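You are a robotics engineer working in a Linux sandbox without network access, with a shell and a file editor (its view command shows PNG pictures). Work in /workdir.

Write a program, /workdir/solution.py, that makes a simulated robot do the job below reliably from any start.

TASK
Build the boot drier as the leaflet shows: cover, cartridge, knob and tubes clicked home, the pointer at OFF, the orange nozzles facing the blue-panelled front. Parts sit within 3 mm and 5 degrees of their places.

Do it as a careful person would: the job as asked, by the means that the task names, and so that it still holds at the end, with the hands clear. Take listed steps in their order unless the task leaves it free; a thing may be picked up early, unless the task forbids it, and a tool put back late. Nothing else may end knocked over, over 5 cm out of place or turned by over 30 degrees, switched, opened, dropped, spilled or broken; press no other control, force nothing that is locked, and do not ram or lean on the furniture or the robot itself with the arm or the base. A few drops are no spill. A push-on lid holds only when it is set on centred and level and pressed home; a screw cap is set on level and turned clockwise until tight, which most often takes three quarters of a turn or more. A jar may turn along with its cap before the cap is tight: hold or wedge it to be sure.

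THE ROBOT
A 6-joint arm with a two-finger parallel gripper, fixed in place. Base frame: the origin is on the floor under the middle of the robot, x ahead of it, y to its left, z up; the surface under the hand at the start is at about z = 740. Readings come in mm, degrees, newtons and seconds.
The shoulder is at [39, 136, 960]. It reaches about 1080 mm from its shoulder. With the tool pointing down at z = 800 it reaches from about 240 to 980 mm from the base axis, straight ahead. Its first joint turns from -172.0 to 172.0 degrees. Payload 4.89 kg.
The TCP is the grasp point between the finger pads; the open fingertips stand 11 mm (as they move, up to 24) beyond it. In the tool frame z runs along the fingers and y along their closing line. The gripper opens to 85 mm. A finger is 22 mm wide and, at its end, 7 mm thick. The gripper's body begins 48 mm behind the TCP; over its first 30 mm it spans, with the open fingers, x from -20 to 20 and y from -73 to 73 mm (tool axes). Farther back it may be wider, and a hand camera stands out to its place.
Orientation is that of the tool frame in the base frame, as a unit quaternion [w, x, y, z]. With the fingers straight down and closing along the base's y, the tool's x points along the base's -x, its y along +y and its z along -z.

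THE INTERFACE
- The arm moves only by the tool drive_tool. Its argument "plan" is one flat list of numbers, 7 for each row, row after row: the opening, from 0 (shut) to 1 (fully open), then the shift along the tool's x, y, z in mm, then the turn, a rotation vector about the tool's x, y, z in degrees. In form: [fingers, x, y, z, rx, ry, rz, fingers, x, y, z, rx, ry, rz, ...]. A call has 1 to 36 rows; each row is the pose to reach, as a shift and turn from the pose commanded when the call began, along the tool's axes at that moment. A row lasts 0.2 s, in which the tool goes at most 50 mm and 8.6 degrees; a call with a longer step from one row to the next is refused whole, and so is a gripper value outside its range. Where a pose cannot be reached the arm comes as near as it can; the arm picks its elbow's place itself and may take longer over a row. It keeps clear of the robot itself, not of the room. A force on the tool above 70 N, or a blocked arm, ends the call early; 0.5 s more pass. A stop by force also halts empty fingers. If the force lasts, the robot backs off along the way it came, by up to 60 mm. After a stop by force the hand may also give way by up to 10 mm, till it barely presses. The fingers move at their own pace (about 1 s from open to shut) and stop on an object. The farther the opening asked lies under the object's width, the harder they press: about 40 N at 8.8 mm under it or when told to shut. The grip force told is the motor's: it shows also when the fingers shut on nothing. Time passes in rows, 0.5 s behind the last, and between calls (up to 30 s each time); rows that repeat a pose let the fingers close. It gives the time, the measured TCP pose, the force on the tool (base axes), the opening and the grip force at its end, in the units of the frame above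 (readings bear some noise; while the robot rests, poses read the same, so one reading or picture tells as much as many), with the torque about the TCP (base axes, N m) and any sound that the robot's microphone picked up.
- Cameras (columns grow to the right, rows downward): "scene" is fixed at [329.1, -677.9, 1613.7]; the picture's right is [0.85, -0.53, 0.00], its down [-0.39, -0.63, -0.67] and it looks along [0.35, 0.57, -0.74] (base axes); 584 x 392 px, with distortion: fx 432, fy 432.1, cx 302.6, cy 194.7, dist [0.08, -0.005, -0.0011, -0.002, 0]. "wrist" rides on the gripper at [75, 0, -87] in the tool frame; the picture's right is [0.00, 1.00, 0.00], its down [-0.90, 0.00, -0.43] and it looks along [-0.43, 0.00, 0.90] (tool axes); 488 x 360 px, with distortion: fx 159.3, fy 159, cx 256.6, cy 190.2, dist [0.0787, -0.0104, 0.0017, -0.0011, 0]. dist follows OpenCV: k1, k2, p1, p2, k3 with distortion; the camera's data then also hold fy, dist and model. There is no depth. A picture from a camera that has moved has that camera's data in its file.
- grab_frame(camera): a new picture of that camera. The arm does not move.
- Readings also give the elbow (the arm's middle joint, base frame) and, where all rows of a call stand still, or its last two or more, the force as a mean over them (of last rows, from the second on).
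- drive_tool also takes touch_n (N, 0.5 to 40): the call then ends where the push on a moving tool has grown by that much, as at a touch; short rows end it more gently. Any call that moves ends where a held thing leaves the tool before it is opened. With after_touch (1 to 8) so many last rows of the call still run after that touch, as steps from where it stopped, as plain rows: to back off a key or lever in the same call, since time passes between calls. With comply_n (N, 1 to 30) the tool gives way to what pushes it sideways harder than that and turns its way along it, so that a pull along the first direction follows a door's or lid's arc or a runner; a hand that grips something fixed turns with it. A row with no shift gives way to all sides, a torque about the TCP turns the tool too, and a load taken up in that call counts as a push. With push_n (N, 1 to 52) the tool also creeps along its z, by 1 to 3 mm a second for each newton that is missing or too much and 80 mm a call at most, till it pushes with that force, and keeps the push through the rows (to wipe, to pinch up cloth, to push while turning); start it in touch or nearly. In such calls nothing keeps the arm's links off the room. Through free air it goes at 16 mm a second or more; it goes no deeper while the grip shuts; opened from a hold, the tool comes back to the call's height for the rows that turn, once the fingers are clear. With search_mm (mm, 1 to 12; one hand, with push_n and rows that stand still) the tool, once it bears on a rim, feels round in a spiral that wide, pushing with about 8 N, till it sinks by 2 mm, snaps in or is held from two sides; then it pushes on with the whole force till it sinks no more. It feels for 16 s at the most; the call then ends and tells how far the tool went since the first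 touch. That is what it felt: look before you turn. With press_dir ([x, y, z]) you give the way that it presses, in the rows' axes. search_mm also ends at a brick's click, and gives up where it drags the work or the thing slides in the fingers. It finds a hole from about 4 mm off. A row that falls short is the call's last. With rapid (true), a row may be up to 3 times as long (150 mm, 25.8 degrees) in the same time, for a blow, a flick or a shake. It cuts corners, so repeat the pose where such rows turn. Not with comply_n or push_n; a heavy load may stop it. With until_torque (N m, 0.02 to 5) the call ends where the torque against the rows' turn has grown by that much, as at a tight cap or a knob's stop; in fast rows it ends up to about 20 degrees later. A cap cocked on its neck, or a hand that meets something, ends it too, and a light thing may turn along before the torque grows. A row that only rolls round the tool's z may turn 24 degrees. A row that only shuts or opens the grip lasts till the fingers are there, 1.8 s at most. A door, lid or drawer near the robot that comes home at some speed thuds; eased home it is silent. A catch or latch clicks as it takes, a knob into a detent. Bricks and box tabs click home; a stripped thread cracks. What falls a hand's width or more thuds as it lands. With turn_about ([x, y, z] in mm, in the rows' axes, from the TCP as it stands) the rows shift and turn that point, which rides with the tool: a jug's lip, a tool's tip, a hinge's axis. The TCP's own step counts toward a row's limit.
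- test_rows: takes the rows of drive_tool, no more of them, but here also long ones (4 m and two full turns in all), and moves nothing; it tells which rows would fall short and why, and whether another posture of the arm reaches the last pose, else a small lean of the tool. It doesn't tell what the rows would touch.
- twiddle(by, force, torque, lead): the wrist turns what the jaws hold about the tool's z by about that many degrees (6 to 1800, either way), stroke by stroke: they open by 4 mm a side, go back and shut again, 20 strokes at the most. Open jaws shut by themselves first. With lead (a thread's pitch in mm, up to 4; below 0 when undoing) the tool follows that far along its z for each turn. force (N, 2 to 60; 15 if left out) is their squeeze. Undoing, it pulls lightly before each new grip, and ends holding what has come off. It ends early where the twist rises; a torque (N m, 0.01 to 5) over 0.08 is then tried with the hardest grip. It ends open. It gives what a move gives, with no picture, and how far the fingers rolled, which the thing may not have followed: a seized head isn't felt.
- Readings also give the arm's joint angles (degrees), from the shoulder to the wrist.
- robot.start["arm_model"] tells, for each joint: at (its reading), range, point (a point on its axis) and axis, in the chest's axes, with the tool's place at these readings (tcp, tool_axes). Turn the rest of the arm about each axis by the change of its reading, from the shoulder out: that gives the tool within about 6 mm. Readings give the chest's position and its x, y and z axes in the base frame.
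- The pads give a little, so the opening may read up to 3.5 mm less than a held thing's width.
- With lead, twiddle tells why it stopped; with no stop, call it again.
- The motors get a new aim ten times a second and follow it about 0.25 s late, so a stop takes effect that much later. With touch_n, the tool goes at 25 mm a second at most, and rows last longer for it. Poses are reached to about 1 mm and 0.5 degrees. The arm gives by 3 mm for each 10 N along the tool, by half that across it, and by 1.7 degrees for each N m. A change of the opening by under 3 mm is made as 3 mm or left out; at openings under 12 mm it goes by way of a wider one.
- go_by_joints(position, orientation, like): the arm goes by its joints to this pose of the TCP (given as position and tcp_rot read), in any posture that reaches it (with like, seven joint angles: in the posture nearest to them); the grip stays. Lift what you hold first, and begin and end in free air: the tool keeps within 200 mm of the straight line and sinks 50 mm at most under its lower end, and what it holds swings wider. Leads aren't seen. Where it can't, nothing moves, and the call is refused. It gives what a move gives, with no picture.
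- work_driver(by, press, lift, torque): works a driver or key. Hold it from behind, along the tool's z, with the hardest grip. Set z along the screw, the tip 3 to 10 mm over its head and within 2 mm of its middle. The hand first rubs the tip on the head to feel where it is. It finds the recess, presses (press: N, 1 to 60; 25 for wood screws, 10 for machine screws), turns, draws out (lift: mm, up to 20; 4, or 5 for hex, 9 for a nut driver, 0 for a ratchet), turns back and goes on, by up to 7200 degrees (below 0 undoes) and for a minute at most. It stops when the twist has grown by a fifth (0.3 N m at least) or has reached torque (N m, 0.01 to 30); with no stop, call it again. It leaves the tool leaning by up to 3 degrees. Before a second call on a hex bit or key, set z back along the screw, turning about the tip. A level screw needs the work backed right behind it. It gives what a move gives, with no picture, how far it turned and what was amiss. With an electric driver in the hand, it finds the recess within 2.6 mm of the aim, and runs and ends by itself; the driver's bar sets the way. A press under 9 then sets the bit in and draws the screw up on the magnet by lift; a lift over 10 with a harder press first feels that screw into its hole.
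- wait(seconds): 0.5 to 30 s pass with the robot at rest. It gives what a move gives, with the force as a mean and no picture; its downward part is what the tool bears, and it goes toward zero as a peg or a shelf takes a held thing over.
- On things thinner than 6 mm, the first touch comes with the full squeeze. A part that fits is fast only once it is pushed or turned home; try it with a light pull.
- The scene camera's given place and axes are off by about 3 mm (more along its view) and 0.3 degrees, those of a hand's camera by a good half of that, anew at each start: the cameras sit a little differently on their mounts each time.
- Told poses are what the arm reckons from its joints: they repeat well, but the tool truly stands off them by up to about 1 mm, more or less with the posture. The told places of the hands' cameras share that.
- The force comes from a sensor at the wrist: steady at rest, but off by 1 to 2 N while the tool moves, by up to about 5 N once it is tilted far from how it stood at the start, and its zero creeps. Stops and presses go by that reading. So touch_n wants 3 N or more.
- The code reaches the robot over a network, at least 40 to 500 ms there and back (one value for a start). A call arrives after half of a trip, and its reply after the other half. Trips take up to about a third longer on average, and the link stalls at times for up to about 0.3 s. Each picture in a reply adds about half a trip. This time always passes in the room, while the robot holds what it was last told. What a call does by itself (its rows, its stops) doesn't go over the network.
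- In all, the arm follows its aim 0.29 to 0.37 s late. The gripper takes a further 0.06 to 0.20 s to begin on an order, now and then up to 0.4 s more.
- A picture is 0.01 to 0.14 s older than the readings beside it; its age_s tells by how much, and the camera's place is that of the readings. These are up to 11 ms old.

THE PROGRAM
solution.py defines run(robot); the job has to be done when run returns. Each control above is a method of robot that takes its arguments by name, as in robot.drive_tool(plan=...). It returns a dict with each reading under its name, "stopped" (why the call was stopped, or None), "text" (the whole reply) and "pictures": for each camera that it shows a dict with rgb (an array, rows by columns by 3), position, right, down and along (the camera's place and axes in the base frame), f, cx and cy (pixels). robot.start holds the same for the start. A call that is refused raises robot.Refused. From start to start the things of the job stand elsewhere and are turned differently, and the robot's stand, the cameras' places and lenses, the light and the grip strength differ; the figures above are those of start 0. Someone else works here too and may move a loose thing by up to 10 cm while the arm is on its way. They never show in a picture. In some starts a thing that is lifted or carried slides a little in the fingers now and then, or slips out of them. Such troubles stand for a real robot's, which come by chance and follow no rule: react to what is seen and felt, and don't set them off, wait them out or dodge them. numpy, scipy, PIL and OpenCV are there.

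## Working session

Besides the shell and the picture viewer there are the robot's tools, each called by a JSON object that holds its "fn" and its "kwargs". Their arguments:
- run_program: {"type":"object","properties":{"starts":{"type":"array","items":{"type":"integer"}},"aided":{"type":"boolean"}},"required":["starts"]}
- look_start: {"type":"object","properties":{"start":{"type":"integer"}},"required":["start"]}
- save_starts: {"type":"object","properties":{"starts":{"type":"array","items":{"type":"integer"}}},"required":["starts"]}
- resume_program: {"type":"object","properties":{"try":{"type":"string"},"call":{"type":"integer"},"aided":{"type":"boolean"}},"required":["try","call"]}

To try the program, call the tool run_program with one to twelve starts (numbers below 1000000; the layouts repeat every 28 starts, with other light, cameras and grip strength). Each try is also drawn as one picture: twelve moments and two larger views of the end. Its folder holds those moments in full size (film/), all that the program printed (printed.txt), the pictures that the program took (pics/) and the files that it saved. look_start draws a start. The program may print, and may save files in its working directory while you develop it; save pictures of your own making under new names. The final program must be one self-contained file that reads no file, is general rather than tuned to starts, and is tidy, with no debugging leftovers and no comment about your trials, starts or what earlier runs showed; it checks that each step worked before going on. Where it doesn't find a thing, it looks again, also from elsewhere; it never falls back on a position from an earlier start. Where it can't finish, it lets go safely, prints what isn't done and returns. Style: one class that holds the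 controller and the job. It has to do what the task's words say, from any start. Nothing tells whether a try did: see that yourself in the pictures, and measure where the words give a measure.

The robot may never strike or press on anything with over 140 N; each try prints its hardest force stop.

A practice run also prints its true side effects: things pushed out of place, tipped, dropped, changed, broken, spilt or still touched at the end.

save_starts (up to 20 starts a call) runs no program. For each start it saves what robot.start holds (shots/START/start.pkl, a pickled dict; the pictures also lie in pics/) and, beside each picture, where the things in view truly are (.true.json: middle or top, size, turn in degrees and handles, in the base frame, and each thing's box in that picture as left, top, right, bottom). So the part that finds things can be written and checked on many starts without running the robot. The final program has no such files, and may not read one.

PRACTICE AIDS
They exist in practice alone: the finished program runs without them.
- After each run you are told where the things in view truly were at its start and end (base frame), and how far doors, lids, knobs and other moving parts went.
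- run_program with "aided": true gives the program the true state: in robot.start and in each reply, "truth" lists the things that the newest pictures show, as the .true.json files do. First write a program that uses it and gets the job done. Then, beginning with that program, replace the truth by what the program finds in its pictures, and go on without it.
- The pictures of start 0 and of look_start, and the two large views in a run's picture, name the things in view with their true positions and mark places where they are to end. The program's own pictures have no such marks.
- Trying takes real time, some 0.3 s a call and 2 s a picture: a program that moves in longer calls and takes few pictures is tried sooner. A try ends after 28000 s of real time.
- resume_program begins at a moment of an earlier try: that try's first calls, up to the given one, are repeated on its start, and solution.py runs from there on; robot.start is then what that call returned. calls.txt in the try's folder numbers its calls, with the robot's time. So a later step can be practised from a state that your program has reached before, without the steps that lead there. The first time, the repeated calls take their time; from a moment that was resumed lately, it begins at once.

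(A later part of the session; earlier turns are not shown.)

```bash
cd /workdir && cat src/4_job.py
```

```text
# ---------------------------------------------------------------- the job

GUARD = 10.0          # N: the touch that ends a move towards things
HOVER = 22.0          # height of a carried part over its place while both are looked at
HOPELESS = 70.0       # effort beyond which a pose is not tried
SURE = 0.4            # least score of a fit that is believed
ATTEMPTS = 12


class BootDrier:
    """Moves the arm, keeps track of the things on the table and puts the drier together.

    A RuntimeError stands for a setback: the step is then taken up again from a new look.
    """

    def __init__(self, robot):
        self.robot = robot
        self.clicked = False
        self.take(robot.start)
        self.opening = OPEN
        self.white = np.ones(3)
        self.mount = np.eye(4)
        self.table = 740.0
        self.unit = None
        self.done, self.todo = [], list(STEPS)
        self.attempt = 0
        self.loose = []
        self.held = None
        self.seated = None
        self.presses = 0
        self.last_seen = None
        self.fixtures = []
        self.ghosts = []
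        self.decoys = []
        self.clutter = cKDTree([SHOULDER])
        self.boards = cKDTree([SHOULDER[:2]])
        self.spots = np.zeros((0, 3))

    # ------------------------------------------------------------ moving

    def take(self, reply):
        self.tool = shift(reply["position"])
        self.tool[:3, :3] = Rotation.from_quat(np.roll(reply["tcp_rot"], -1)).as_matrix()
        self.width, self.force = reply["width"], np.array(reply["wrist_force"], float)
        self.clicked |= any(sound in str(reply.get("heard")) for sound in ("snap", "click"))
        return reply

    def drive(self, poses, **stops):
        """Sends the tool through the poses; tells why it was stopped on the way, if it was."""
        poses = np.array([*poses, poses[-1]])
        while len(poses):
            rows = inverse(self.tool) @ poses[:16]
            plan = np.c_[np.full(len(rows), self.opening / OPEN), rows[:, :3, 3], rotation_of(rows)]
            stopped = self.take(self.robot.drive_tool(plan=plan.ravel().tolist(), **stops))["stopped"]
            emptied = bool(stopped) and "left the tool" in stopped
            if emptied:
                self.take(self.robot.wait(seconds=1.0))
            if self.held and self.width < self.held.width - 8:
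                name, self.last_seen, self.held = self.held.kind.name, (self.tool @ self.held.in_hand)[:3, 3], None
                raise RuntimeError(f"the {name} slipped out of the fingers")
            if stopped and not emptied:
                return stopped
            poses = poses[np.linalg.norm(poses[:16, :3, 3] - self.tool[:3, 3], axis=1).argmin() if emptied else 16:]
        return None

    def follow(self, poses, **stops):
        stopped = self.drive(poses, **stops)
        if stopped:
            self.drive(straight(self.tool, self.tool @ shift(0, 0, -15), 5))
            raise RuntimeError(f"a move was cut short ({stopped})")

    def go(self, goal, step=30.0, **stops):
        self.follow(straight(self.tool, goal, step), **stops)

    def set_fingers(self, opening):
        self.opening = min(opening, OPEN)
        self.drive([self.tool] * 2)

    def lower(self, distance):
        """Goes down slowly, at most this far, until something is touched."""
        self.drive(straight(self.tool, shift(0, 0, -distance) @ self.tool, 2.5), touch_n=6)

    def push(self, force, **options):
        """Presses straight down with a force, then takes the strain out of the arm."""
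        before = self.force
        self.drive([self.tool] * 5, push_n=force, press_dir=(-self.tool[2, :3]).tolist(), **options)
        load = (self.force - before) @ self.tool[:3, :3]
        self.drive([self.tool @ shift(load * (0.19, 0.19, 0.39))])

    def travel(self, goal, opening=None):
        """Rises, swings over and sinks to the goal, by the lowest way that has room to spare."""
        if opening is not None:
            self.opening = min(opening, OPEN)
        width = self.held.width if self.held else max(self.opening, self.width)
        far = np.linalg.norm((goal - self.tool)[:2, 3]) > 90
        tallest = max([0] + [step.pose[2, 3] + step.kind.height for step in self.done if not self.held])
        ways = []
        for rise in (0, 30, 60, 100, 140, 190, 250):
            level = max(self.tool[2, 3], goal[2, 3]) + rise
            for slant, (out, back) in enumerate(((Z, Z), (-self.tool[:3, 2], -goal[:3, 2]))):
                top, over = raised(self.tool, level, out), raised(goal, level, back)
                legs = [straight(self.tool, top, 30), swinging(top, over), straight(over, goal, 20)]
                cost = self.crowding(np.vstack([legs[0], legs[2]]), width, loaded=True).sum()
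                cost += self.crowding(legs[1], width, loaded=True, spare=15.0, floor=max(160, tallest) * far).sum()
                ways.append((cost + 0.03 * rise + 0.2 * slant, top, over, legs))
        _, top, over, legs = min(ways, key=lambda way: way[0])
        if len(legs[0]) > 1:
            self.go(top)
        self.follow(swinging(self.tool, over))
        if np.linalg.norm((goal - self.tool)[:3, 3]) > 2:
            self.go(goal, 20, touch_n=GUARD)

    # ------------------------------------------------------------ room to move

    def floors(self):
        return self.table + np.array([0, BOARD, DECK])

    def part_solids(self, skip=None):
        things = [(step.kind, self.unit @ step.pose) for step in self.done]
        things += [(part.kind, part.pose) for part in self.loose if part is not skip]
        return [solid for kind, pose in things for solid in placed(kind.solids, pose)]

    def all_solids(self, skip=None):
        unit = placed(UNIT_SOLIDS, self.unit) if self.unit is not None else []
        return unit + self.fixtures + self.ghosts + self.part_solids(skip)

    def gaps(self, points, skip=None):
        """How far each point is from the nearest thing on the table."""
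        low, high = points.reshape(-1, 3).min(0), points.reshape(-1, 3).max(0)
        near = [s for s in self.all_solids(skip)
                if np.linalg.norm(s.pose[:3, 3] - np.clip(s.pose[:3, 3], low, high)) < np.linalg.norm(s.half) + 150]
        gaps = np.minimum(distance_to(near, points), self.clutter.query(points, distance_upper_bound=150)[0])
        over = points[..., 2] - self.table - BOARD
        low = over < 60
        gaps[low] = np.minimum(gaps[low], np.maximum(over[low], self.boards.query(points[low, :2])[0] - 6))
        return gaps

    def crowding(self, tools, opening, skip=None, loaded=False, spare=0.0, floor=0.0):
        """For each tool pose, a cost that soars as the hand, arm or load nears a thing or a joint its end."""
        joints = joints_for(tools)
        margin = joint_margin(joints)
        cost, ok = np.full(len(tools), 1e3), margin > 0
        if ok.any():
            balls = hand_balls(opening)
            if loaded and self.held:
                core = carry(self.held.in_hand, self.held.kind.core)
                balls = np.vstack([balls, np.c_[core, np.full(len(core), 6.0)]])
            centres = np.einsum("nij,bj->nbi", tools[ok, :3, :3], balls[:, :3]) + tools[ok, None, :3, 3]
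            centres = np.concatenate([centres, arm_points(joints[ok])], axis=1)
            floors = self.table + np.r_[np.full(len(balls), floor), np.zeros(len(ARM_RADII))]
            gap = np.minimum(self.gaps(centres, skip), centres[..., 2] - floors)
            gap = np.maximum(gap - np.r_[balls[:, 3], ARM_RADII] - spare, -12)
            pads, rest = gap[:, :PAD_BALLS].min(1), gap[:, PAD_BALLS:].min(1)
            cost[ok] = np.minimum(30 * np.exp(-pads / 1.2) + 3 * np.exp(-pads / 6) + 50 * np.exp(-rest / 5)
                                  + 8 * np.exp(-margin[ok] / 5), 500)
        return cost

    def effort(self, tools, width, skip=None, floor=0.0):
        """How awkward it is to come to each of these tool poses, hold there and leave again."""
        lean = np.degrees(np.arccos(np.clip(-tools[:, 2, 2], -1, 1)))
        cost = 0.1 * lean + (lean / 25) ** 2 + np.where(lean < 62, 0, 1e3)
        cost += 0.2 * np.abs(joints_for(tools)[:, 5] - joints_for(self.tool)[0, 5])
        worst = np.zeros(len(tools))
        for play, up, back in ((PLAY, 0, 0), (0, 0, 0), (0, 45, 0), (PLAY, 0, 75), (PLAY, 0, 35), (0, 20, 0)):
            live = cost + worst < HOPELESS
            if live.any():
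                poses = shift(0, 0, up) @ tools[live] @ shift(0, 0, -back)
                worst[live] = np.maximum(worst[live], self.crowding(poses, width + play, skip, floor=floor))
        return cost + worst

    def grip_efforts(self, part, pose):
        """The effort of each of a part's grips (rows) in each of its symmetries (columns) at a pose."""
        kind = part.kind
        tools = pose @ kind.symmetries @ np.array([grip.pose for grip in kind.grips])[:, None]
        widths = np.array([grip.width for grip in kind.grips])
        efforts, floor = np.zeros(tools.shape[:2]), min(foot(kind, pose) - self.table, BOARD)
        for width in set(widths):
            chosen = tools[widths == width]
            efforts[widths == width] = self.effort(chosen.reshape(-1, 4, 4), width, part, floor).reshape(chosen.shape[:2])
        return efforts

    def stopovers(self, part, near):
        """Poses in which a part may be put down on bare table, as steps in the unit's frame."""
        if not len(self.spots):
            return []
        room = np.minimum(self.spots[:, 2], self.gaps(np.c_[self.spots[:, :2], [self.table + 30] * len(self.spots)], part))
        merit = (np.minimum(room, 130) - 0.12 * np.abs(np.hypot(*self.spots[:, :2].T) - 560)
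                 - 0.04 * np.linalg.norm(self.spots[:, :2] - near[:2], axis=1))
        spot = inverse(self.unit) @ shift(*self.spots[merit.argmax(), :2], 0)
        return [Record(kind=part.kind, depth=0, slide=0, pose=spot @ resting(part.kind, rest, yaw, self.table))
                for rest in part.kind.rests if rest[2, 2] > -0.5 for yaw in rest_yaws(part.kind, rest)[::3]]

    def choose_grip(self, part, step):
        """The easiest grip, and where to take the part with it: to its place, or aside for a better grip."""
        kind = part.kind
        own = np.array([grip.cost + np.random.uniform(0, 3 * self.attempt) for grip in kind.grips])
        taking = self.grip_efforts(part, part.pose)
        placing = 1.5 * self.grip_efforts(part, self.unit @ step.pose @ shift(0, 0, step.slide + 1)).min(1)
        targets, costs = [step], [own + taking.min(1) + placing]
        stops = self.stopovers(part, part.pose[:3, 3]) if costs[0].min() > 45 else []
        if stops:
            there = np.array([own + self.grip_efforts(part, self.unit @ stop.pose).min(1) for stop in stops])
            onward = (there + placing).min(1)
            onward = np.minimum(onward, ((there[:, None] + there).min(2) + onward + 25).min(1))
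            targets, costs = targets + stops, costs + list(taking.min(1) + there + onward[:, None] + 25)
        target, index = np.unravel_index(np.argmin(costs), np.shape(costs))
        if taking[index].min() > HOPELESS or np.min(costs) > 4 * HOPELESS:
            self.lose(part)
            raise RuntimeError(f"there is no room to take the {kind.name}")
        grip = kind.grips[index]
        return kind.symmetries[taking[index].argmin()] @ grip.pose, grip.width, targets[target]

    # ------------------------------------------------------------ looking

    def look(self):
        picture = self.robot.grab_frame(camera="wrist")["pictures"]["wrist"]
        return make_view(picture, self.white, self.mount, self.tool, np.clip(self.width, 0, OPEN))

    def roomy(self, pose):
        """The pose, raised as far as it takes to leave the hand plenty of room."""
        choices = np.array([raised(pose, pose[2, 3] + rise, Z) for rise in (0, 25, 50, 100, 150)])
        return choices[np.argmin(self.crowding(choices, OPEN, loaded=True, spare=20.0) + np.arange(5))]

    def look_from(self, poses):
        views = []
        for pose in poses:
            self.travel(self.roomy(pose), None if self.held else OPEN)
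            views.append(self.look())
        return views

    def sweep(self, bearing):
        """Views of the whole working area round a bearing, from a near and a far arc."""
        stations = [(480, 410, 0, a) for a in (33, 11, -11, -33)] + [(720, 380, -12, a) for a in (-33, -11, 11, 33)]
        return self.look_from([turn(Z * (bearing + a)) @ hand_down((radius, 0, self.table + height), 0, lean)
                               for radius, height, lean, a in stations])

    def look_round(self, centre, height=250):
        frame = shift(*centre[:2], self.table) @ turn(Z * heading(centre))
        return self.look_from([frame @ hand_down((x, y, height), yaw, -8)
                               for x, y, yaw in ((-40, -110, 20), (20, 0, 0), (-40, 110, -20))])

    def survey(self):
        """Finds the unit, calibrates the hand's camera on it, and finds the parts and all that is in the way."""
        scene = self.robot.start["pictures"]["scene"]
        guess = find_unit([make_view(scene, neutral_colour([scene["rgb"]]))], [], self.table, (450, 0), 650)
        for bearing in [heading(guess.pose[:3, 3]) if guess.score > SURE else 0, -45, 45]:
            views = self.sweep(bearing)
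            self.white = neutral_colour([view.raw for view in views])
            for view in views:
                view.white = self.white
            unit = find_unit(views, [], self.table, turn(Z * bearing)[:2, 0] * 600, 500)
            if unit.score > SURE:
                break
        else:
            raise RuntimeError("the blower unit is not to be seen")
        self.unit = unit.pose
        above = shift(*unit.pose[:2, 3], self.table + DECK) @ turn(Z * heading(unit.pose[:3, 3]))
        close = self.look_from([above @ hand_down((0, 0, 0), yaw, lean) @ shift(-20, 0, -140)
                                for yaw, lean in ((60, -15), (-30, 0), (-120, 15))])
        unit = fit(views + close, unit_features([]), unit.pose, Z * DECK, (5, 5, 3, 0.01, 0.01, 3),
                   reaches=(6, 4, 3, 2, 1.5, 1.5), mount=np.eye(4))
        if unit.score > SURE:
            self.unit, self.mount, self.table = unit.pose, unit.mount, unit.pose[2, 3]
        for view in views:
            view.pose = view.told @ self.mount
        self.take_stock(views, self.unit[:3, 3], 640, False)
        self.map_table(views)

    def missing(self, kind):
        return sum(step.kind is kind for step in self.todo) - sum(part.kind is kind for part in self.loose)

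    def take_stock(self, views, centre, radius, fallen):
        """Looks for the parts that are still needed and not known; fallen ones may lie any way up, also on the unit."""
        for kind in (LONG_TUBE, SHORT_TUBE, NOZZLE, CAP, COVER, CARTRIDGE, KNOB, FILTER):
            if self.missing(kind) <= 0:
                continue
            blockers = placed(UNIT_SOLIDS, self.unit) + self.part_solids() + self.fixtures
< truncated lines 280-336 >
...pose
        self.unit = pose

    def track_held(self, view):
        """Corrects how the part sits in the fingers; it may have slid or swung between the pads."""
        part = self.held
        pivot = inverse(part.in_hand)[:3, 3]

        def trial(doubt, sag=0, side=0, swing=0, play=0.25):
            pose = shift(0, 0, -sag) @ self.tool @ shift(side, 0, 0) @ turn(Y * swing) @ part.in_hand
            seen = fit_part([view], part.kind, pose, pivot, (1.8, 1, 1.2, 0.25, play, 1.5), axes=self.tool)
            return seen.score - doubt, seen

        trials = [trial(0), trial(0.02, side=3), trial(0.02, side=-3)] + [trial(0.07, sag) for sag in (4, 8, 12)]
        trials += [trial(0.16, sag, 0, swing, 3) for sag in (0, 6) for swing in (-14, -7, 0, 7, 14)]
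        seen = max(trials, key=lambda t: t[0])[1]
        if seen.score > 0.3:
            part.in_hand = inverse(self.tool) @ seen.pose

    def inspect(self, part, view):
        """Corrects a loose part's pose by a close view; forgets the part where the view does not show it."""
        kind, blockers = part.kind, self.part_solids(part) + placed(UNIT_SOLIDS, self.unit)
        pose = refit_part([view] + part.views, kind, part.pose, self.floors(), blockers).pose
        seen = fit_part([view], kind, pose, kind.middle, (2, 2, 0.2, 0.1, 0.1, 3), blockers=blockers, reaches=(4, 3, 2, 1.5))
        if seen.score < (0.55 if kind is FILTER else SURE):
            self.lose(part)
            self.decoys.append(self.last_seen)
            raise RuntimeError(f"the {kind.name} is not where it was")
        part.pose, part.views = seen.pose, [view] + part.views[:8]

    def fit_in_seat(self, views, step, guesses, play=3.0):
        """The best fit of a part that stands in its seat, from guesses of its height and turn there."""
        blockers = self.part_solids(self.seated) + placed(UNIT_SOLIDS[:1], self.unit)
        kind = Record(**{**vars(step.kind), "features": seated_features(step)})
        return max((fit_part(views, kind, self.unit @ step.pose @ shift(0, 0, height) @ turn(Z * twist), kind.middle,
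                             (0.5, 0.5, play, 0.7, 0.7, 6), blockers=blockers)
                    for height, twist in guesses), key=lambda f: f.score)

    def forget(self, part):
        self.loose = [other for other in self.loose if other is not part]
        self.seated, self.last_seen, self.ghosts = None, None, []

    def lose(self, part):
        """Gives a part up for lost; the hand keeps clear of its last place until it has been looked for."""
        self.forget(part)
        self.last_seen, self.ghosts = carry(part.pose, part.kind.middle), placed(part.kind.solids, part.pose)

    def recover(self, views, step, centre, radius):
        """Looks for lost parts in new views: in the seat that is being worked on, and round a centre."""
        self.ghosts = []
        if np.linalg.norm((centre - self.unit[:3, 3])[:2]) < radius + 80:
            self.find_unit_again(views)
            turns = range(0, 360, 30) if step.kind is NOZZLE else [0]
            seen = self.fit_in_seat(views, step, [(height, twist) for height in (0, 6) for twist in turns])
            if seen.score > 0.5:
                self.loose.append(Record(kind=step.kind, pose=seen.pose, views=views))
        self.take_stock(views, centre, radius, True)

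    def find(self, step):
        """The loose part for a step. A lost one is looked for where it was seen last, then everywhere."""
        self.clicked, self.presses = False, 0
        if self.last_seen is not None:
            centre, self.last_seen = self.last_seen, None
            self.recover(self.look_round(centre), step, centre, 260)
        if self.missing(step.kind) > 0:
            views = self.sweep(heading(self.unit[:3, 3]) + np.random.uniform(-12, 12))
            self.recover(views, step, self.unit[:3, 3], 680)
        if self.missing(step.kind) > 0:
            centre = carry(self.unit, turn(Z * (90 + 137 * self.attempt))[:3, 0] * 190)
            self.recover(self.look_round(centre), step, centre, 260)
        parts = [part for part in self.loose if part.kind is step.kind]
        if not parts:
            raise RuntimeError(f"no {step.kind.name} is to be seen")
        return min(parts, key=lambda part: np.linalg.norm((part.pose - self.unit @ step.pose)[:3, 3]))

    # ------------------------------------------------------------ handling

    def misfit(self, pose, step):
        """How far a part at a pose is from its place: sideways, upwards, in tilt and in turn."""
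        local = inverse(self.unit @ step.pose) @ pose
        folds = len(step.kind.symmetries)
        offset = carry(local, Z * step.depth) - Z * step.depth
        return Record(aside=np.hypot(*offset[:2]), above=offset[2], tilt=angle_between(local[:3, 2], Z),
                      twist=wrap(heading(local[:, 0]) * folds) / folds if folds <= 2 else 0.0)

    def stands_in(self, part, step):
        off = self.misfit(part.pose, step)
        return off.aside < 3.5 and off.above < step.depth - 2 and off.tilt < 8

    def standoff(self, part, tool):
        """How far the hand has to draw back from a part for the fingers to be clear of it."""
        return max(70.0, 45 - carry(inverse(tool) @ part.pose, part.kind.points)[:, 2].min())

    def grasp(self, part, step):
        """Takes hold of a part, after a last look from just over it."""
        for _ in range(3):
            grip, width, target = self.choose_grip(part, step)
            planned = part.pose @ grip
            self.travel(planned @ shift(0, 0, -self.standoff(part, planned)), width + PLAY)
            if part is self.seated:
                self.check_seat(step)
            else:
                self.inspect(part, self.look())
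            change = inverse(planned) @ part.pose @ grip
            if np.linalg.norm(change[:3, 3]) < 8 and np.linalg.norm(rotation_of(change)) < 10:
                break
        else:
            self.lose(part)
            raise RuntimeError(f"the {part.kind.name} is hard to make out")
        self.lose(part)
        goal = part.pose @ grip
        self.go(goal @ shift(0, 0, -40), 20, touch_n=GUARD)
        if self.drive(straight(self.tool, goal, 5), touch_n=GUARD):
            self.drive([self.tool @ shift(0, 0, -2)])
        short = (inverse(self.tool) @ goal)[:3, 3]
        if np.linalg.norm(short) < 7:
            self.set_fingers(0)
        if not width - 5 < self.width < width + 3.5:
            self.set_fingers(width + PLAY)
            self.go(self.tool @ shift(0, 0, -70), 15)
            raise RuntimeError(f"the fingers did not close on the {part.kind.name}")
        part.in_hand, part.width, part.target = shift(short * (1, 0, 1)) @ inverse(grip), self.width, target
        self.forget(part)
        self.held = part

    def deliver(self):
        """Takes the part in the hand to its target, lines it up by sight, lowers it in and lets go."""
        part, step = self.held, self.held.target
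        choices = self.unit @ step.pose @ shift(0, 0, step.slide + 1) @ part.kind.symmetries @ inverse(part.in_hand)
        spin = part.kind.symmetries[self.effort(choices, part.width).argmin()]

        def tool_for(height):
            return shift(0, 0, step.depth + height) @ self.unit @ step.pose @ spin @ inverse(part.in_hand)

        def off():
            return self.misfit(self.tool @ part.in_hand, step)

        self.travel(tool_for(HOVER))
        for _ in range(3):
            view = self.look()
            self.track_held(view)
            if step.depth:
                self.track_unit(view)
            if off().aside < 3 and off().tilt < 2.5 and abs(off().twist) < 3 or not step.depth:
                break
            self.go(tool_for(HOVER), 5, touch_n=GUARD)
        self.go(tool_for(6), 5, touch_n=GUARD)
        for _ in range(2):
            if off().aside > 0.5 and step.depth:
                self.go(tool_for(5), 5)
        self.clicked, self.presses = False, 0
        self.lower(step.depth + 12)
        if step.depth:
            self.plug_in(part, step, off)
        self.let_go(bool(step.depth))
        if not step.depth:
            self.inspect(part, self.look())

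    def plug_in(self, part, step, off):
        """Feels the part into its seat and pushes it as far as the grip allows."""
        entered = max(step.depth - 3.5, step.slide + 2)
        for on_rim in (off().above > entered, True):
            if on_rim:
                self.push(10, search_mm=4 + min(self.attempt, 3))
            if not self.clicked and (part.kind.clicks or off().above > step.slide + 2):
                self.push(28 if part.kind.clicks else 14, comply_n=4)
            if self.clicked or off().above < max(step.depth / 2, step.slide + 2):
                return
        if off().above > entered:
            self.go(shift(0, 0, HOVER) @ self.tool, 8)
            raise RuntimeError(f"the {part.kind.name} did not find its seat")

    def let_go(self, seated):
        part, self.held = self.held, None
        part.pose, part.views = self.tool @ part.in_hand, []
        self.loose.append(part)
        self.seated = part if seated else None
        self.set_fingers(part.width + PLAY)
        self.go(self.tool @ shift(0, 0, -self.standoff(part, self.tool)), 15)

    def press(self, step):
        """Presses the seated part home with the fingertips on its top, and feels how high it stands then."""
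        kind = step.kind
        choices = self.unit @ step.pose @ kind.presses
        tool = choices[self.effort(choices, kind.press_width, self.seated).argmin()]
        above = self.misfit(self.seated.pose, step).above
        height = max(above, 0) + 14
        self.travel(shift(0, 0, height) @ tool, kind.press_width)
        self.lower(height + 5)
        self.push(52 if kind.clicks else 15, comply_n=4)
        self.presses += 1
        self.seated.pose = shift(0, 0, max((self.tool - tool)[2, 3], 0) - above) @ self.seated.pose
        self.go(self.tool @ shift(0, 0, -45), 15)
        self.set_fingers(60)

    def straighten(self, step):
        """Turns the seated part about its axis until it faces the right way."""
        part = self.seated
        self.grasp(part, step)
        axis = self.unit @ step.pose
        twist = self.misfit(part.pose, step).twist
        self.drive([axis @ turn(-Z * twist * share) @ inverse(axis) @ self.tool
                    for share in np.linspace(0, 1, int(abs(twist) / 2) + 2)[1:]])
        self.let_go(True)

    def check_seat(self, step):
        """Looks whether the seated part stands in its seat, how it is turned and, unless that was felt, how high."""
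        part, view = self.seated, self.look()
        self.track_unit(view)
        off = self.misfit(part.pose, step)
        felt = self.clicked or self.presses or off.above < 2
        heights = [0] if self.clicked else [max(off.above, 0)] if felt else [0, max(off.above, 4)]
        seen = self.fit_in_seat([view] + part.views, step, [(h, off.twist) for h in heights], 0.1 if felt else 3.0)
        if seen.score > SURE:
            part.pose = seen.pose
        if not self.clicked and not (seen.score > SURE and self.stands_in(part, step)):
            self.lose(part)
            raise RuntimeError(f"the {step.kind.name} does not stand in its seat")
        part.views = []

    def carry_out(self, step):
        """Works on one step of the leaflet, from whatever state the last attempt left; tells whether it is done."""
        if not self.held and not self.seated:
            part = self.find(step)
            if self.stands_in(part, step):
                self.seated = part
            else:
                self.grasp(part, step)
                self.go(shift(0, 0, 30) @ self.tool, 8)
        if self.held:
            self.deliver()
        elif self.seated:
            top = carry(self.unit @ step.pose, Z * step.kind.height)
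            self.travel(self.roomy(hand_down(top + Z * 60, heading(top))), OPEN)
        for _ in range(5 * bool(self.seated)):
            self.check_seat(step)
            off = self.misfit(self.seated.pose, step)
            if abs(off.twist) > 2.5 and len(step.kind.symmetries) == 1:
                self.straighten(step)
            elif not self.clicked and (off.above > 2 or step.kind.clicks and self.presses < 2):
                self.press(step)
            else:
                self.forget(self.seated)
                return True
        return False

    def work_through(self):
        while self.todo:
            step = self.todo[0]
            for self.attempt in range(ATTEMPTS):
                try:
                    if self.carry_out(step):
                        self.done.append(self.todo.pop(0))
                        break
                except (RuntimeError, self.robot.Refused) as setback:
                    print(f"{step.kind.name}: {setback}")
            else:
                raise RuntimeError(f"the {step.kind.name} could not be fitted")

    def review(self):
        """Looks the drier over; the knob, a nozzle or a cap that is out of place goes back on the list."""
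        views = self.look_round(self.unit[:3, 3], 330)
        self.find_unit_again(views)
        for step in [step for step in STEPS if step.kind in (KNOB, NOZZLE, CAP)]:
            self.done = [other for other in self.done if other is not step]
            seen = self.fit_in_seat(views, step, [(0, 0)])
            off = self.misfit(seen.pose, step)
            if seen.score > SURE and off.above < 2.5 and abs(off.twist) < (8 if step.kind is KNOB else 3.5):
                self.done.append(step)
            else:
                self.todo.append(step)
                self.loose.append(Record(kind=step.kind, pose=seen.pose, views=[]))

    def retire(self):
        """Puts down whatever is still in the hand and raises the hand clear."""
        if self.held:
            stops = self.stopovers(self.held, self.tool[:3, 3])
            if stops:
                efforts = [self.effort(self.unit @ stop.pose @ stop.kind.symmetries @ inverse(self.held.in_hand),
                                       self.held.width).min() for stop in stops]
                self.held.target = stops[int(np.argmin(efforts))]
                self.deliver()
        self.travel(turn(Z * heading(self.tool[:3, 3])) @ hand_down((450, 0, self.table + 400), 0), OPEN)

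    def run(self):
        setbacks = (RuntimeError, self.robot.Refused)
        try:
            self.survey()
            self.work_through()
            self.review()
            self.work_through()
        except setbacks as trouble:
            print(f"Stopping: {trouble}")
        try:
            self.retire()
        except setbacks as trouble:
            print(f"Could not clear the hand: {trouble}")
        left = [step.kind.name for step in self.todo]
        print(f"Not done: {', '.join(left)}" if left else "The boot drier is built.")


def run(robot):
    BootDrier(robot).run()
```

```bash
cd /workdir && sed -n 270,340p src/4_job.py; cat src/9_debug.py; cat build.sh tr.sh lg.sh
```

```text
    def missing(self, kind):
        return sum(step.kind is kind for step in self.todo) - sum(part.kind is kind for part in self.loose)

    def take_stock(self, views, centre, radius, fallen):
        """Looks for the parts that are still needed and not known; fallen ones may lie any way up, also on the unit."""
        for kind in (LONG_TUBE, SHORT_TUBE, NOZZLE, CAP, COVER, CARTRIDGE, KNOB, FILTER):
            if self.missing(kind) <= 0:
                continue
            blockers = placed(UNIT_SOLIDS, self.unit) + self.part_solids() + self.fixtures
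            rests = kind.rests if fallen and kind is FILTER else kind.rests[:2 if kind is CARTRIDGE else 1]
            guesses = resting_poses(views, kind, rests, self.table + BOARD / 2, centre, radius, 7)
            if fallen:
                guesses += tumbled_poses(views, kind, self.table, centre, radius, blockers, 10)
            if fallen and kind is FILTER:
                guesses += resting_poses(views, kind, rests, self.table + DECK, self.unit[:3, 3], 170, 3)
            found = fitted_parts(views, kind, guesses, self.floors(), blockers)
            for seen in found:
                doubts = sum(np.linalg.norm(carry(seen.pose, kind.middle) - place) < 20 for place in self.decoys)
                seen.rank = seen.merit * 0.8 ** doubts
            for seen in sorted(found, key=lambda f: -f.rank):
                core = carry(seen.pose, kind.core)
                apart = min(np.median(distance_to(self.part_solids(), core)), np.median(self.clutter.query(core)[0]) - 10) > 3
                if self.missing(kind) > 0 and apart and seen.score > SURE and seen.merit > 0.27:
                    self.loose.append(Record(kind=kind, pose=seen.pose, views=views))

    def map_table(self, views):
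        """Notes the leaflet, the boards with their pegs, other people's things, and where the table is bare."""
        points = surface_points(views, self.table)
        points = points[distance_to(self.all_solids(), points) > 22]
        points = points[cKDTree(points).query(points, 12)[0][:, -1] < 20]
        self.fixtures = find_leaflet(points[np.linalg.norm(points - self.unit[:3, 3], axis=1) < 620], self.table)
        points = points[distance_to(self.fixtures, points) > 15]
        self.fixtures += placed([drum(130, 0, 1050)], shift(SHOULDER[0], 0, 0))
        self.fixtures += [solid for part in self.loose if part.kind in (LONG_TUBE, SHORT_TUBE, NOZZLE)
                          for solid in placed([drum(14, 0, 16)], part.pose)]
        self.clutter = cKDTree(np.vstack([points, SHOULDER]))
        step, cells = 5.0, 280
        corner = self.unit[:2, 3] - step * cells / 2
        wood = votes(views, "wood", corner, step, cells, self.table + BOARD) > 0.6
        wood = ndimage.binary_closing(ndimage.binary_opening(wood, iterations=2), iterations=8)
        self.boards = cKDTree(np.vstack([corner + step * np.argwhere(wood.T), SHOULDER[:2]]))
        bare = ndimage.binary_closing(votes(views, "pale", corner, step, cells, self.table) > 0.5) & ~wood
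        room = step * ndimage.distance_transform_edt(bare).T[::4, ::4]
        self.spots = np.c_[corner + 4 * step * np.argwhere(room > 50), room[room > 50]]

    def track_unit(self, view):
        """Corrects the unit's pose by a view of it; looks for it where it is not found there."""
        blockers = self.part_solids()
        if self.held:
            blockers += placed(self.held.kind.solids, self.tool @ self.held.in_hand)
        features = unit_features(self.done, self.todo[:bool(self.seated)])
        seen = fit([view], features, self.unit, Z * DECK, (2, 2, 0.4, 0.03, 0.03, 0.7), self.unit, blockers=blockers)
        if seen.score < SURE:
            self.go(shift(0, 0, 40) @ self.tool, 10, touch_n=GUARD)
            self.find_unit_again(self.look_round(self.unit[:3, 3]))
            raise RuntimeError("the blower unit was not where it had been")
        self.move_unit(seen.pose)

    def find_unit_again(self, views):
        seen = find_unit(views, self.done, self.table, self.unit[:3, 3], 170, self.part_solids())
        if seen.score > SURE:
            self.move_unit(seen.pose)

    def move_unit(self, pose):
        if self.seated:
            self.seated.pose = pose @ inverse(self.unit) @ self.seated.pose
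        self.unit = pose

    def track_held(self, view):
        """Corrects how the part sits in the fingers; it may have slid or swung between the pads."""


# ================================================================ DEBUG (not in the final build)
import pickle as _pickle, time as _time, traceback as _tb
_NAMES = {'blower unit': 'unit', 'orange boot nozzle': 'nozzle', 'yellow glove cap': 'cap', 'air filter': 'filter', 'long tube': 'long tube', 'short tube': 'short tube', 'blue filter cover': 'cover', 'green scent cartridge': 'cartridge', 'timer knob': 'knob'}
DROPS, DROP_P = 0, {None: 0.3}
_S = Record(log=None, now=0.0, pics=[], truth=None, fits=[], calls=0, me=None)
def _r(a, n=1): return np.round(np.asarray(a, float), n).tolist()
def _log(*a):
    if _S.log is None: _S.log = open('log.txt', 'w')
    print(f'{_S.now:6.1f} c{_S.calls}', *a, file=_S.log, flush=True)
def _err(name, pose, middle):
    if not _S.truth: return ''
    c = carry(pose, middle); T = [t for t in _S.truth if _NAMES.get(t['name']) == name]
    if not T: return '(no truth)'
    t = min(T, key=lambda t: np.linalg.norm(c - t['centre']))
    return f"err {_r(c - t['centre'])} yaw {wrap(heading(pose[:, 0]) - t['yaw']):.1f} tilt {angle_between(pose[:3, 2], Z):.1f}/{t['tilt']}"
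_print = print
def print(*a, **k):
    if k: _print(*a, **k)
    elif str(a[0])[:8] in ('Not done', 'The boot', 'Stopping', 'Could no', 'Tracebac'): _print(*a); _log(*a)
_fit0, _fit_part0 = fit, fit_part
def fit(*a, **k):
    f = _fit0(*a, **k); _S.fits.append(round(f.score, 2)); return f
def fit_part(*a, **k):
    n = len(_S.fits); f = _fit_part0(*a, **k); del _S.fits[n:]; _S.fits.append(round(f.score, 2)); return f
class _Debug(BootDrier):
    def take(s, reply):
        _S.now = reply['time']; _S.calls += reply is not s.robot.start
        if reply.get('truth'): _S.truth = reply['truth']
        if reply.get('heard'): _log('   heard', reply['heard'])
        if reply.get('stopped') and 'as much as was asked' not in reply['stopped']: _log('   stopped', reply['stopped'][:90])
        return super().take(reply)
    def look(s):
        v = super().look(); v.index = len(_S.pics) + 1
        _S.pics.append(dict(tool=s.tool, width=s.width, white=s.white, mount=s.mount, unit=s.unit, done=len(s.done), seated=bool(s.seated), truth=_S.truth, time=_S.now,
                            held=s.held and (s.held.kind.name, s.held.in_hand), loose=[(p.kind.name, p.pose) for p in s.loose], fixtures=s.fixtures))
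        return v
    def survey(s):
        super().survey()
        _log('survey mount', _r(s.mount[:3, 3]), _r(rotation_of(s.mount), 2), 'table', _r(s.table), 'unit', _r(s.unit[:2, 3]), round(heading(s.unit[:, 0])), 'fixtures', len(s.fixtures), 'spots', len(s.spots))
    def take_stock(s, views, *a):
        old = list(s.loose); super().take_stock(views, *a)
        _log(f'stock p{len(_S.pics)}', [(p.kind.name, _r(carry(p.pose, p.kind.middle), 0), round(angle_between(p.pose[:3, 2], Z)), _err(p.kind.name, p.pose, p.kind.middle) if old else '') for p in s.loose if not any(p is o for o in old)])
    def choose_grip(s, part, step):
        t = _time.process_time(); g, w, target = super().choose_grip(part, step); T = part.pose @ g
        _log(f'plan {part.kind.name} tcp {_r(g[:3, 3])} w{w} lean {angle_between(T[:3, 2], -Z):.0f} effort {s.effort(T[None], w, part)[0]:.0f} joints {_r(np.degrees(joints_for(T)[0]), 0)}', 'direct' if target is step else 'STOPOVER', f'{_time.process_time() - t:.1f}s')
        return g, w, target
    def inspect(s, part, view):
        _S.fits.clear(); old = carry(part.pose, part.kind.middle)
        try: super().inspect(part, view)
        finally: _log(f'  inspect p{view.index}', part.kind.name, _r(_S.fits, 2), 'moved', _r(carry(part.pose, part.kind.middle) - old), _err(part.kind.name, part.pose, part.kind.middle))
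    def track_held(s, view):
        _S.fits.clear(); p = s.held; old = p.in_hand; super().track_held(view); d = p.in_hand @ inverse(old)
        _log(f'  held p{view.index}', _r([_S.fits[0], max(_S.fits[1:3]), max(_S.fits[3:6]), max(_S.fits[6:])], 2), 'w', s.width, 'change', _r(d[:3, 3]), _r(rotation_of(d)), _err(p.kind.name, s.tool @ p.in_hand, p.kind.middle))
    def track_unit(s, view):
        _S.fits.clear(); old = s.unit
        try: super().track_unit(view)
        finally: _log(f'  unit p{view.index}', _r(_S.fits[:1], 2), 'moved', _r((s.unit - old)[:3, 3]), _r(wrap(heading(s.unit[:, 0]) - heading(old[:, 0])), 2), _err('unit', s.unit, Z * 43))
    def _off(s):
        if not s.held: return f'z {s.tool[2, 3]:.1f}'
        o = s.misfit(s.tool @ s.held.in_hand, s.held.target); return f'aside {o.aside:.1f} above {o.above:.1f} tilt {o.tilt:.1f} twist {o.twist:.1f} lean {angle_between(s.tool[:3, 2], -Z):.0f}'
    def lower(s, d):
        a = s._off(); super().lower(d); _log('  lower', a, '->', s._off(), _r(s.force))
    def push(s, f, **k):
        super().push(f, **k); _log('  push', f, list(k), s._off(), _r(s.force), 'w', s.width)
    def check_seat(s, step):
        _S.fits.clear(); part = s.seated
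        try: super().check_seat(step)
        finally:
            o = s.misfit(part.pose, step)
            _log(f'  seat p{len(_S.pics)}', _r(_S.fits[1:], 2), ' '.join(f'{k} {v:.1f}' for k, v in vars(o).items()), 'CLICKED' if s.clicked else '', _err(part.kind.name, part.pose, part.kind.middle))
    def review(s):
        _S.fits.clear(); super().review(); _log('REVIEW', _r(_S.fits, 2), [t.kind.name for t in s.todo])
    def carry_out(s, step):
        _log('STEP', len(s.done), step.kind.name, s.attempt)
        try: return super().carry_out(step)
        except Exception as e:
            _log('TROUBLE', e); raise
class _Robot:
    def __init__(s, r): s.r = r
    def __getattr__(s, k): return getattr(s.r, k)
    def drive_tool(s, plan, **k):
        me = _S.me
        if not me.held or me.seated: _S.fuse = None
        elif _S.fuse is None:
            _S.fuse = int(_S.rng.integers(5, 50)) if _S.drops < DROPS and _S.rng.random() < DROP_P.get(me.held.kind.name, DROP_P[None]) else -1
        if _S.fuse is not None and _S.fuse >= 0 and not k:
            P = np.array(plan).reshape(-1, 7)
            if _S.fuse < len(P):
                P = P[:_S.fuse + 3]; P[_S.fuse:, 0] = min(1, (me.held.width + 10) / OPEN); _S.fuse = -1; _S.drops += 1
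                s.r.drive_tool(plan=P.ravel().tolist()); _S.calls += 1
                o = dict(s.r.drive_tool(plan=[0.] * 14)); o['stopped'] = 'the held thing left the tool'
                _log('INJECTED drop', me.held.kind.name, _r(o['position'], 0)); return o
            _S.fuse -= len(P)
        return s.r.drive_tool(plan=plan, **k)
    def grab_frame(s, **k):
        o = s.r.grab_frame(**k); _S.calls += 1
        if o.get('truth'): _S.truth = o['truth']
        return o
def run(robot):
    me = _S.me = _Debug(_Robot(robot)); _S.fuse = None; _S.drops = 0
    _S.rng = np.random.default_rng(int(robot.start['pictures']['scene']['rgb'].astype(np.int64).sum()))
    try: me.run()
    except Exception: _log(_tb.format_exc()); _print(_tb.format_exc()[-600:])
    _log('END', len(me.done))
    _pickle.dump(_S.pics, open('pics.pkl', 'wb'))
#!/bin/bash
# ./build.sh [final]  -> solution.py (with the debug layer unless final) and sol.py (never with it)
cd /workdir && cat src/[0-8]_*.py > sol.py && if [ "$1" = final ]; then cp sol.py solution.py; else cat sol.py src/9_debug.py > solution.py; fi
#!/bin/bash
# tr.sh RUNPREFIX : counts of troubles per start
grep -E "TROUBLE|INJECTED|Traceback" runs/$1_*/log.txt | sed 's/runs.[0-9]*_start//; s/.log.txt:/ /; s/ (stopped in row.*//; s/INJECTED drop \([a-z ]*\) \[.*/x INJ \1/' | awk '{r=$1; $1="";$2="";$3="";$4=""; sub(/^ */,""); if(!((r,$0) in c)) o[r]=o[r] "|" $0; c[r,$0]++} END{for(r in o){n=split(o[r],a,"|"); s=""; for(i=2;i<=n;i++) s=s c[r,a[i]] "x " a[i] "; "; print r": "s}}' | sort -n | sed 's/the //g'
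#!/bin/bash
# lg.sh run from to [pattern]  (times)
awk -v a=${2:-0} -v b=${3:-99999} '$1+0>=a && $1+0<=b' runs/$1/log.txt | grep -E "${4:-.}" | sed 's/^ *//; s/, /,/g; s/   */ /g; s/stopped stopped/stopped/; s/; the commanded.*//; s/ (stopped in row \([0-9]*\): the force on the tool changed.*/ touch row \1/' | cut -c1-${W:-190}
```

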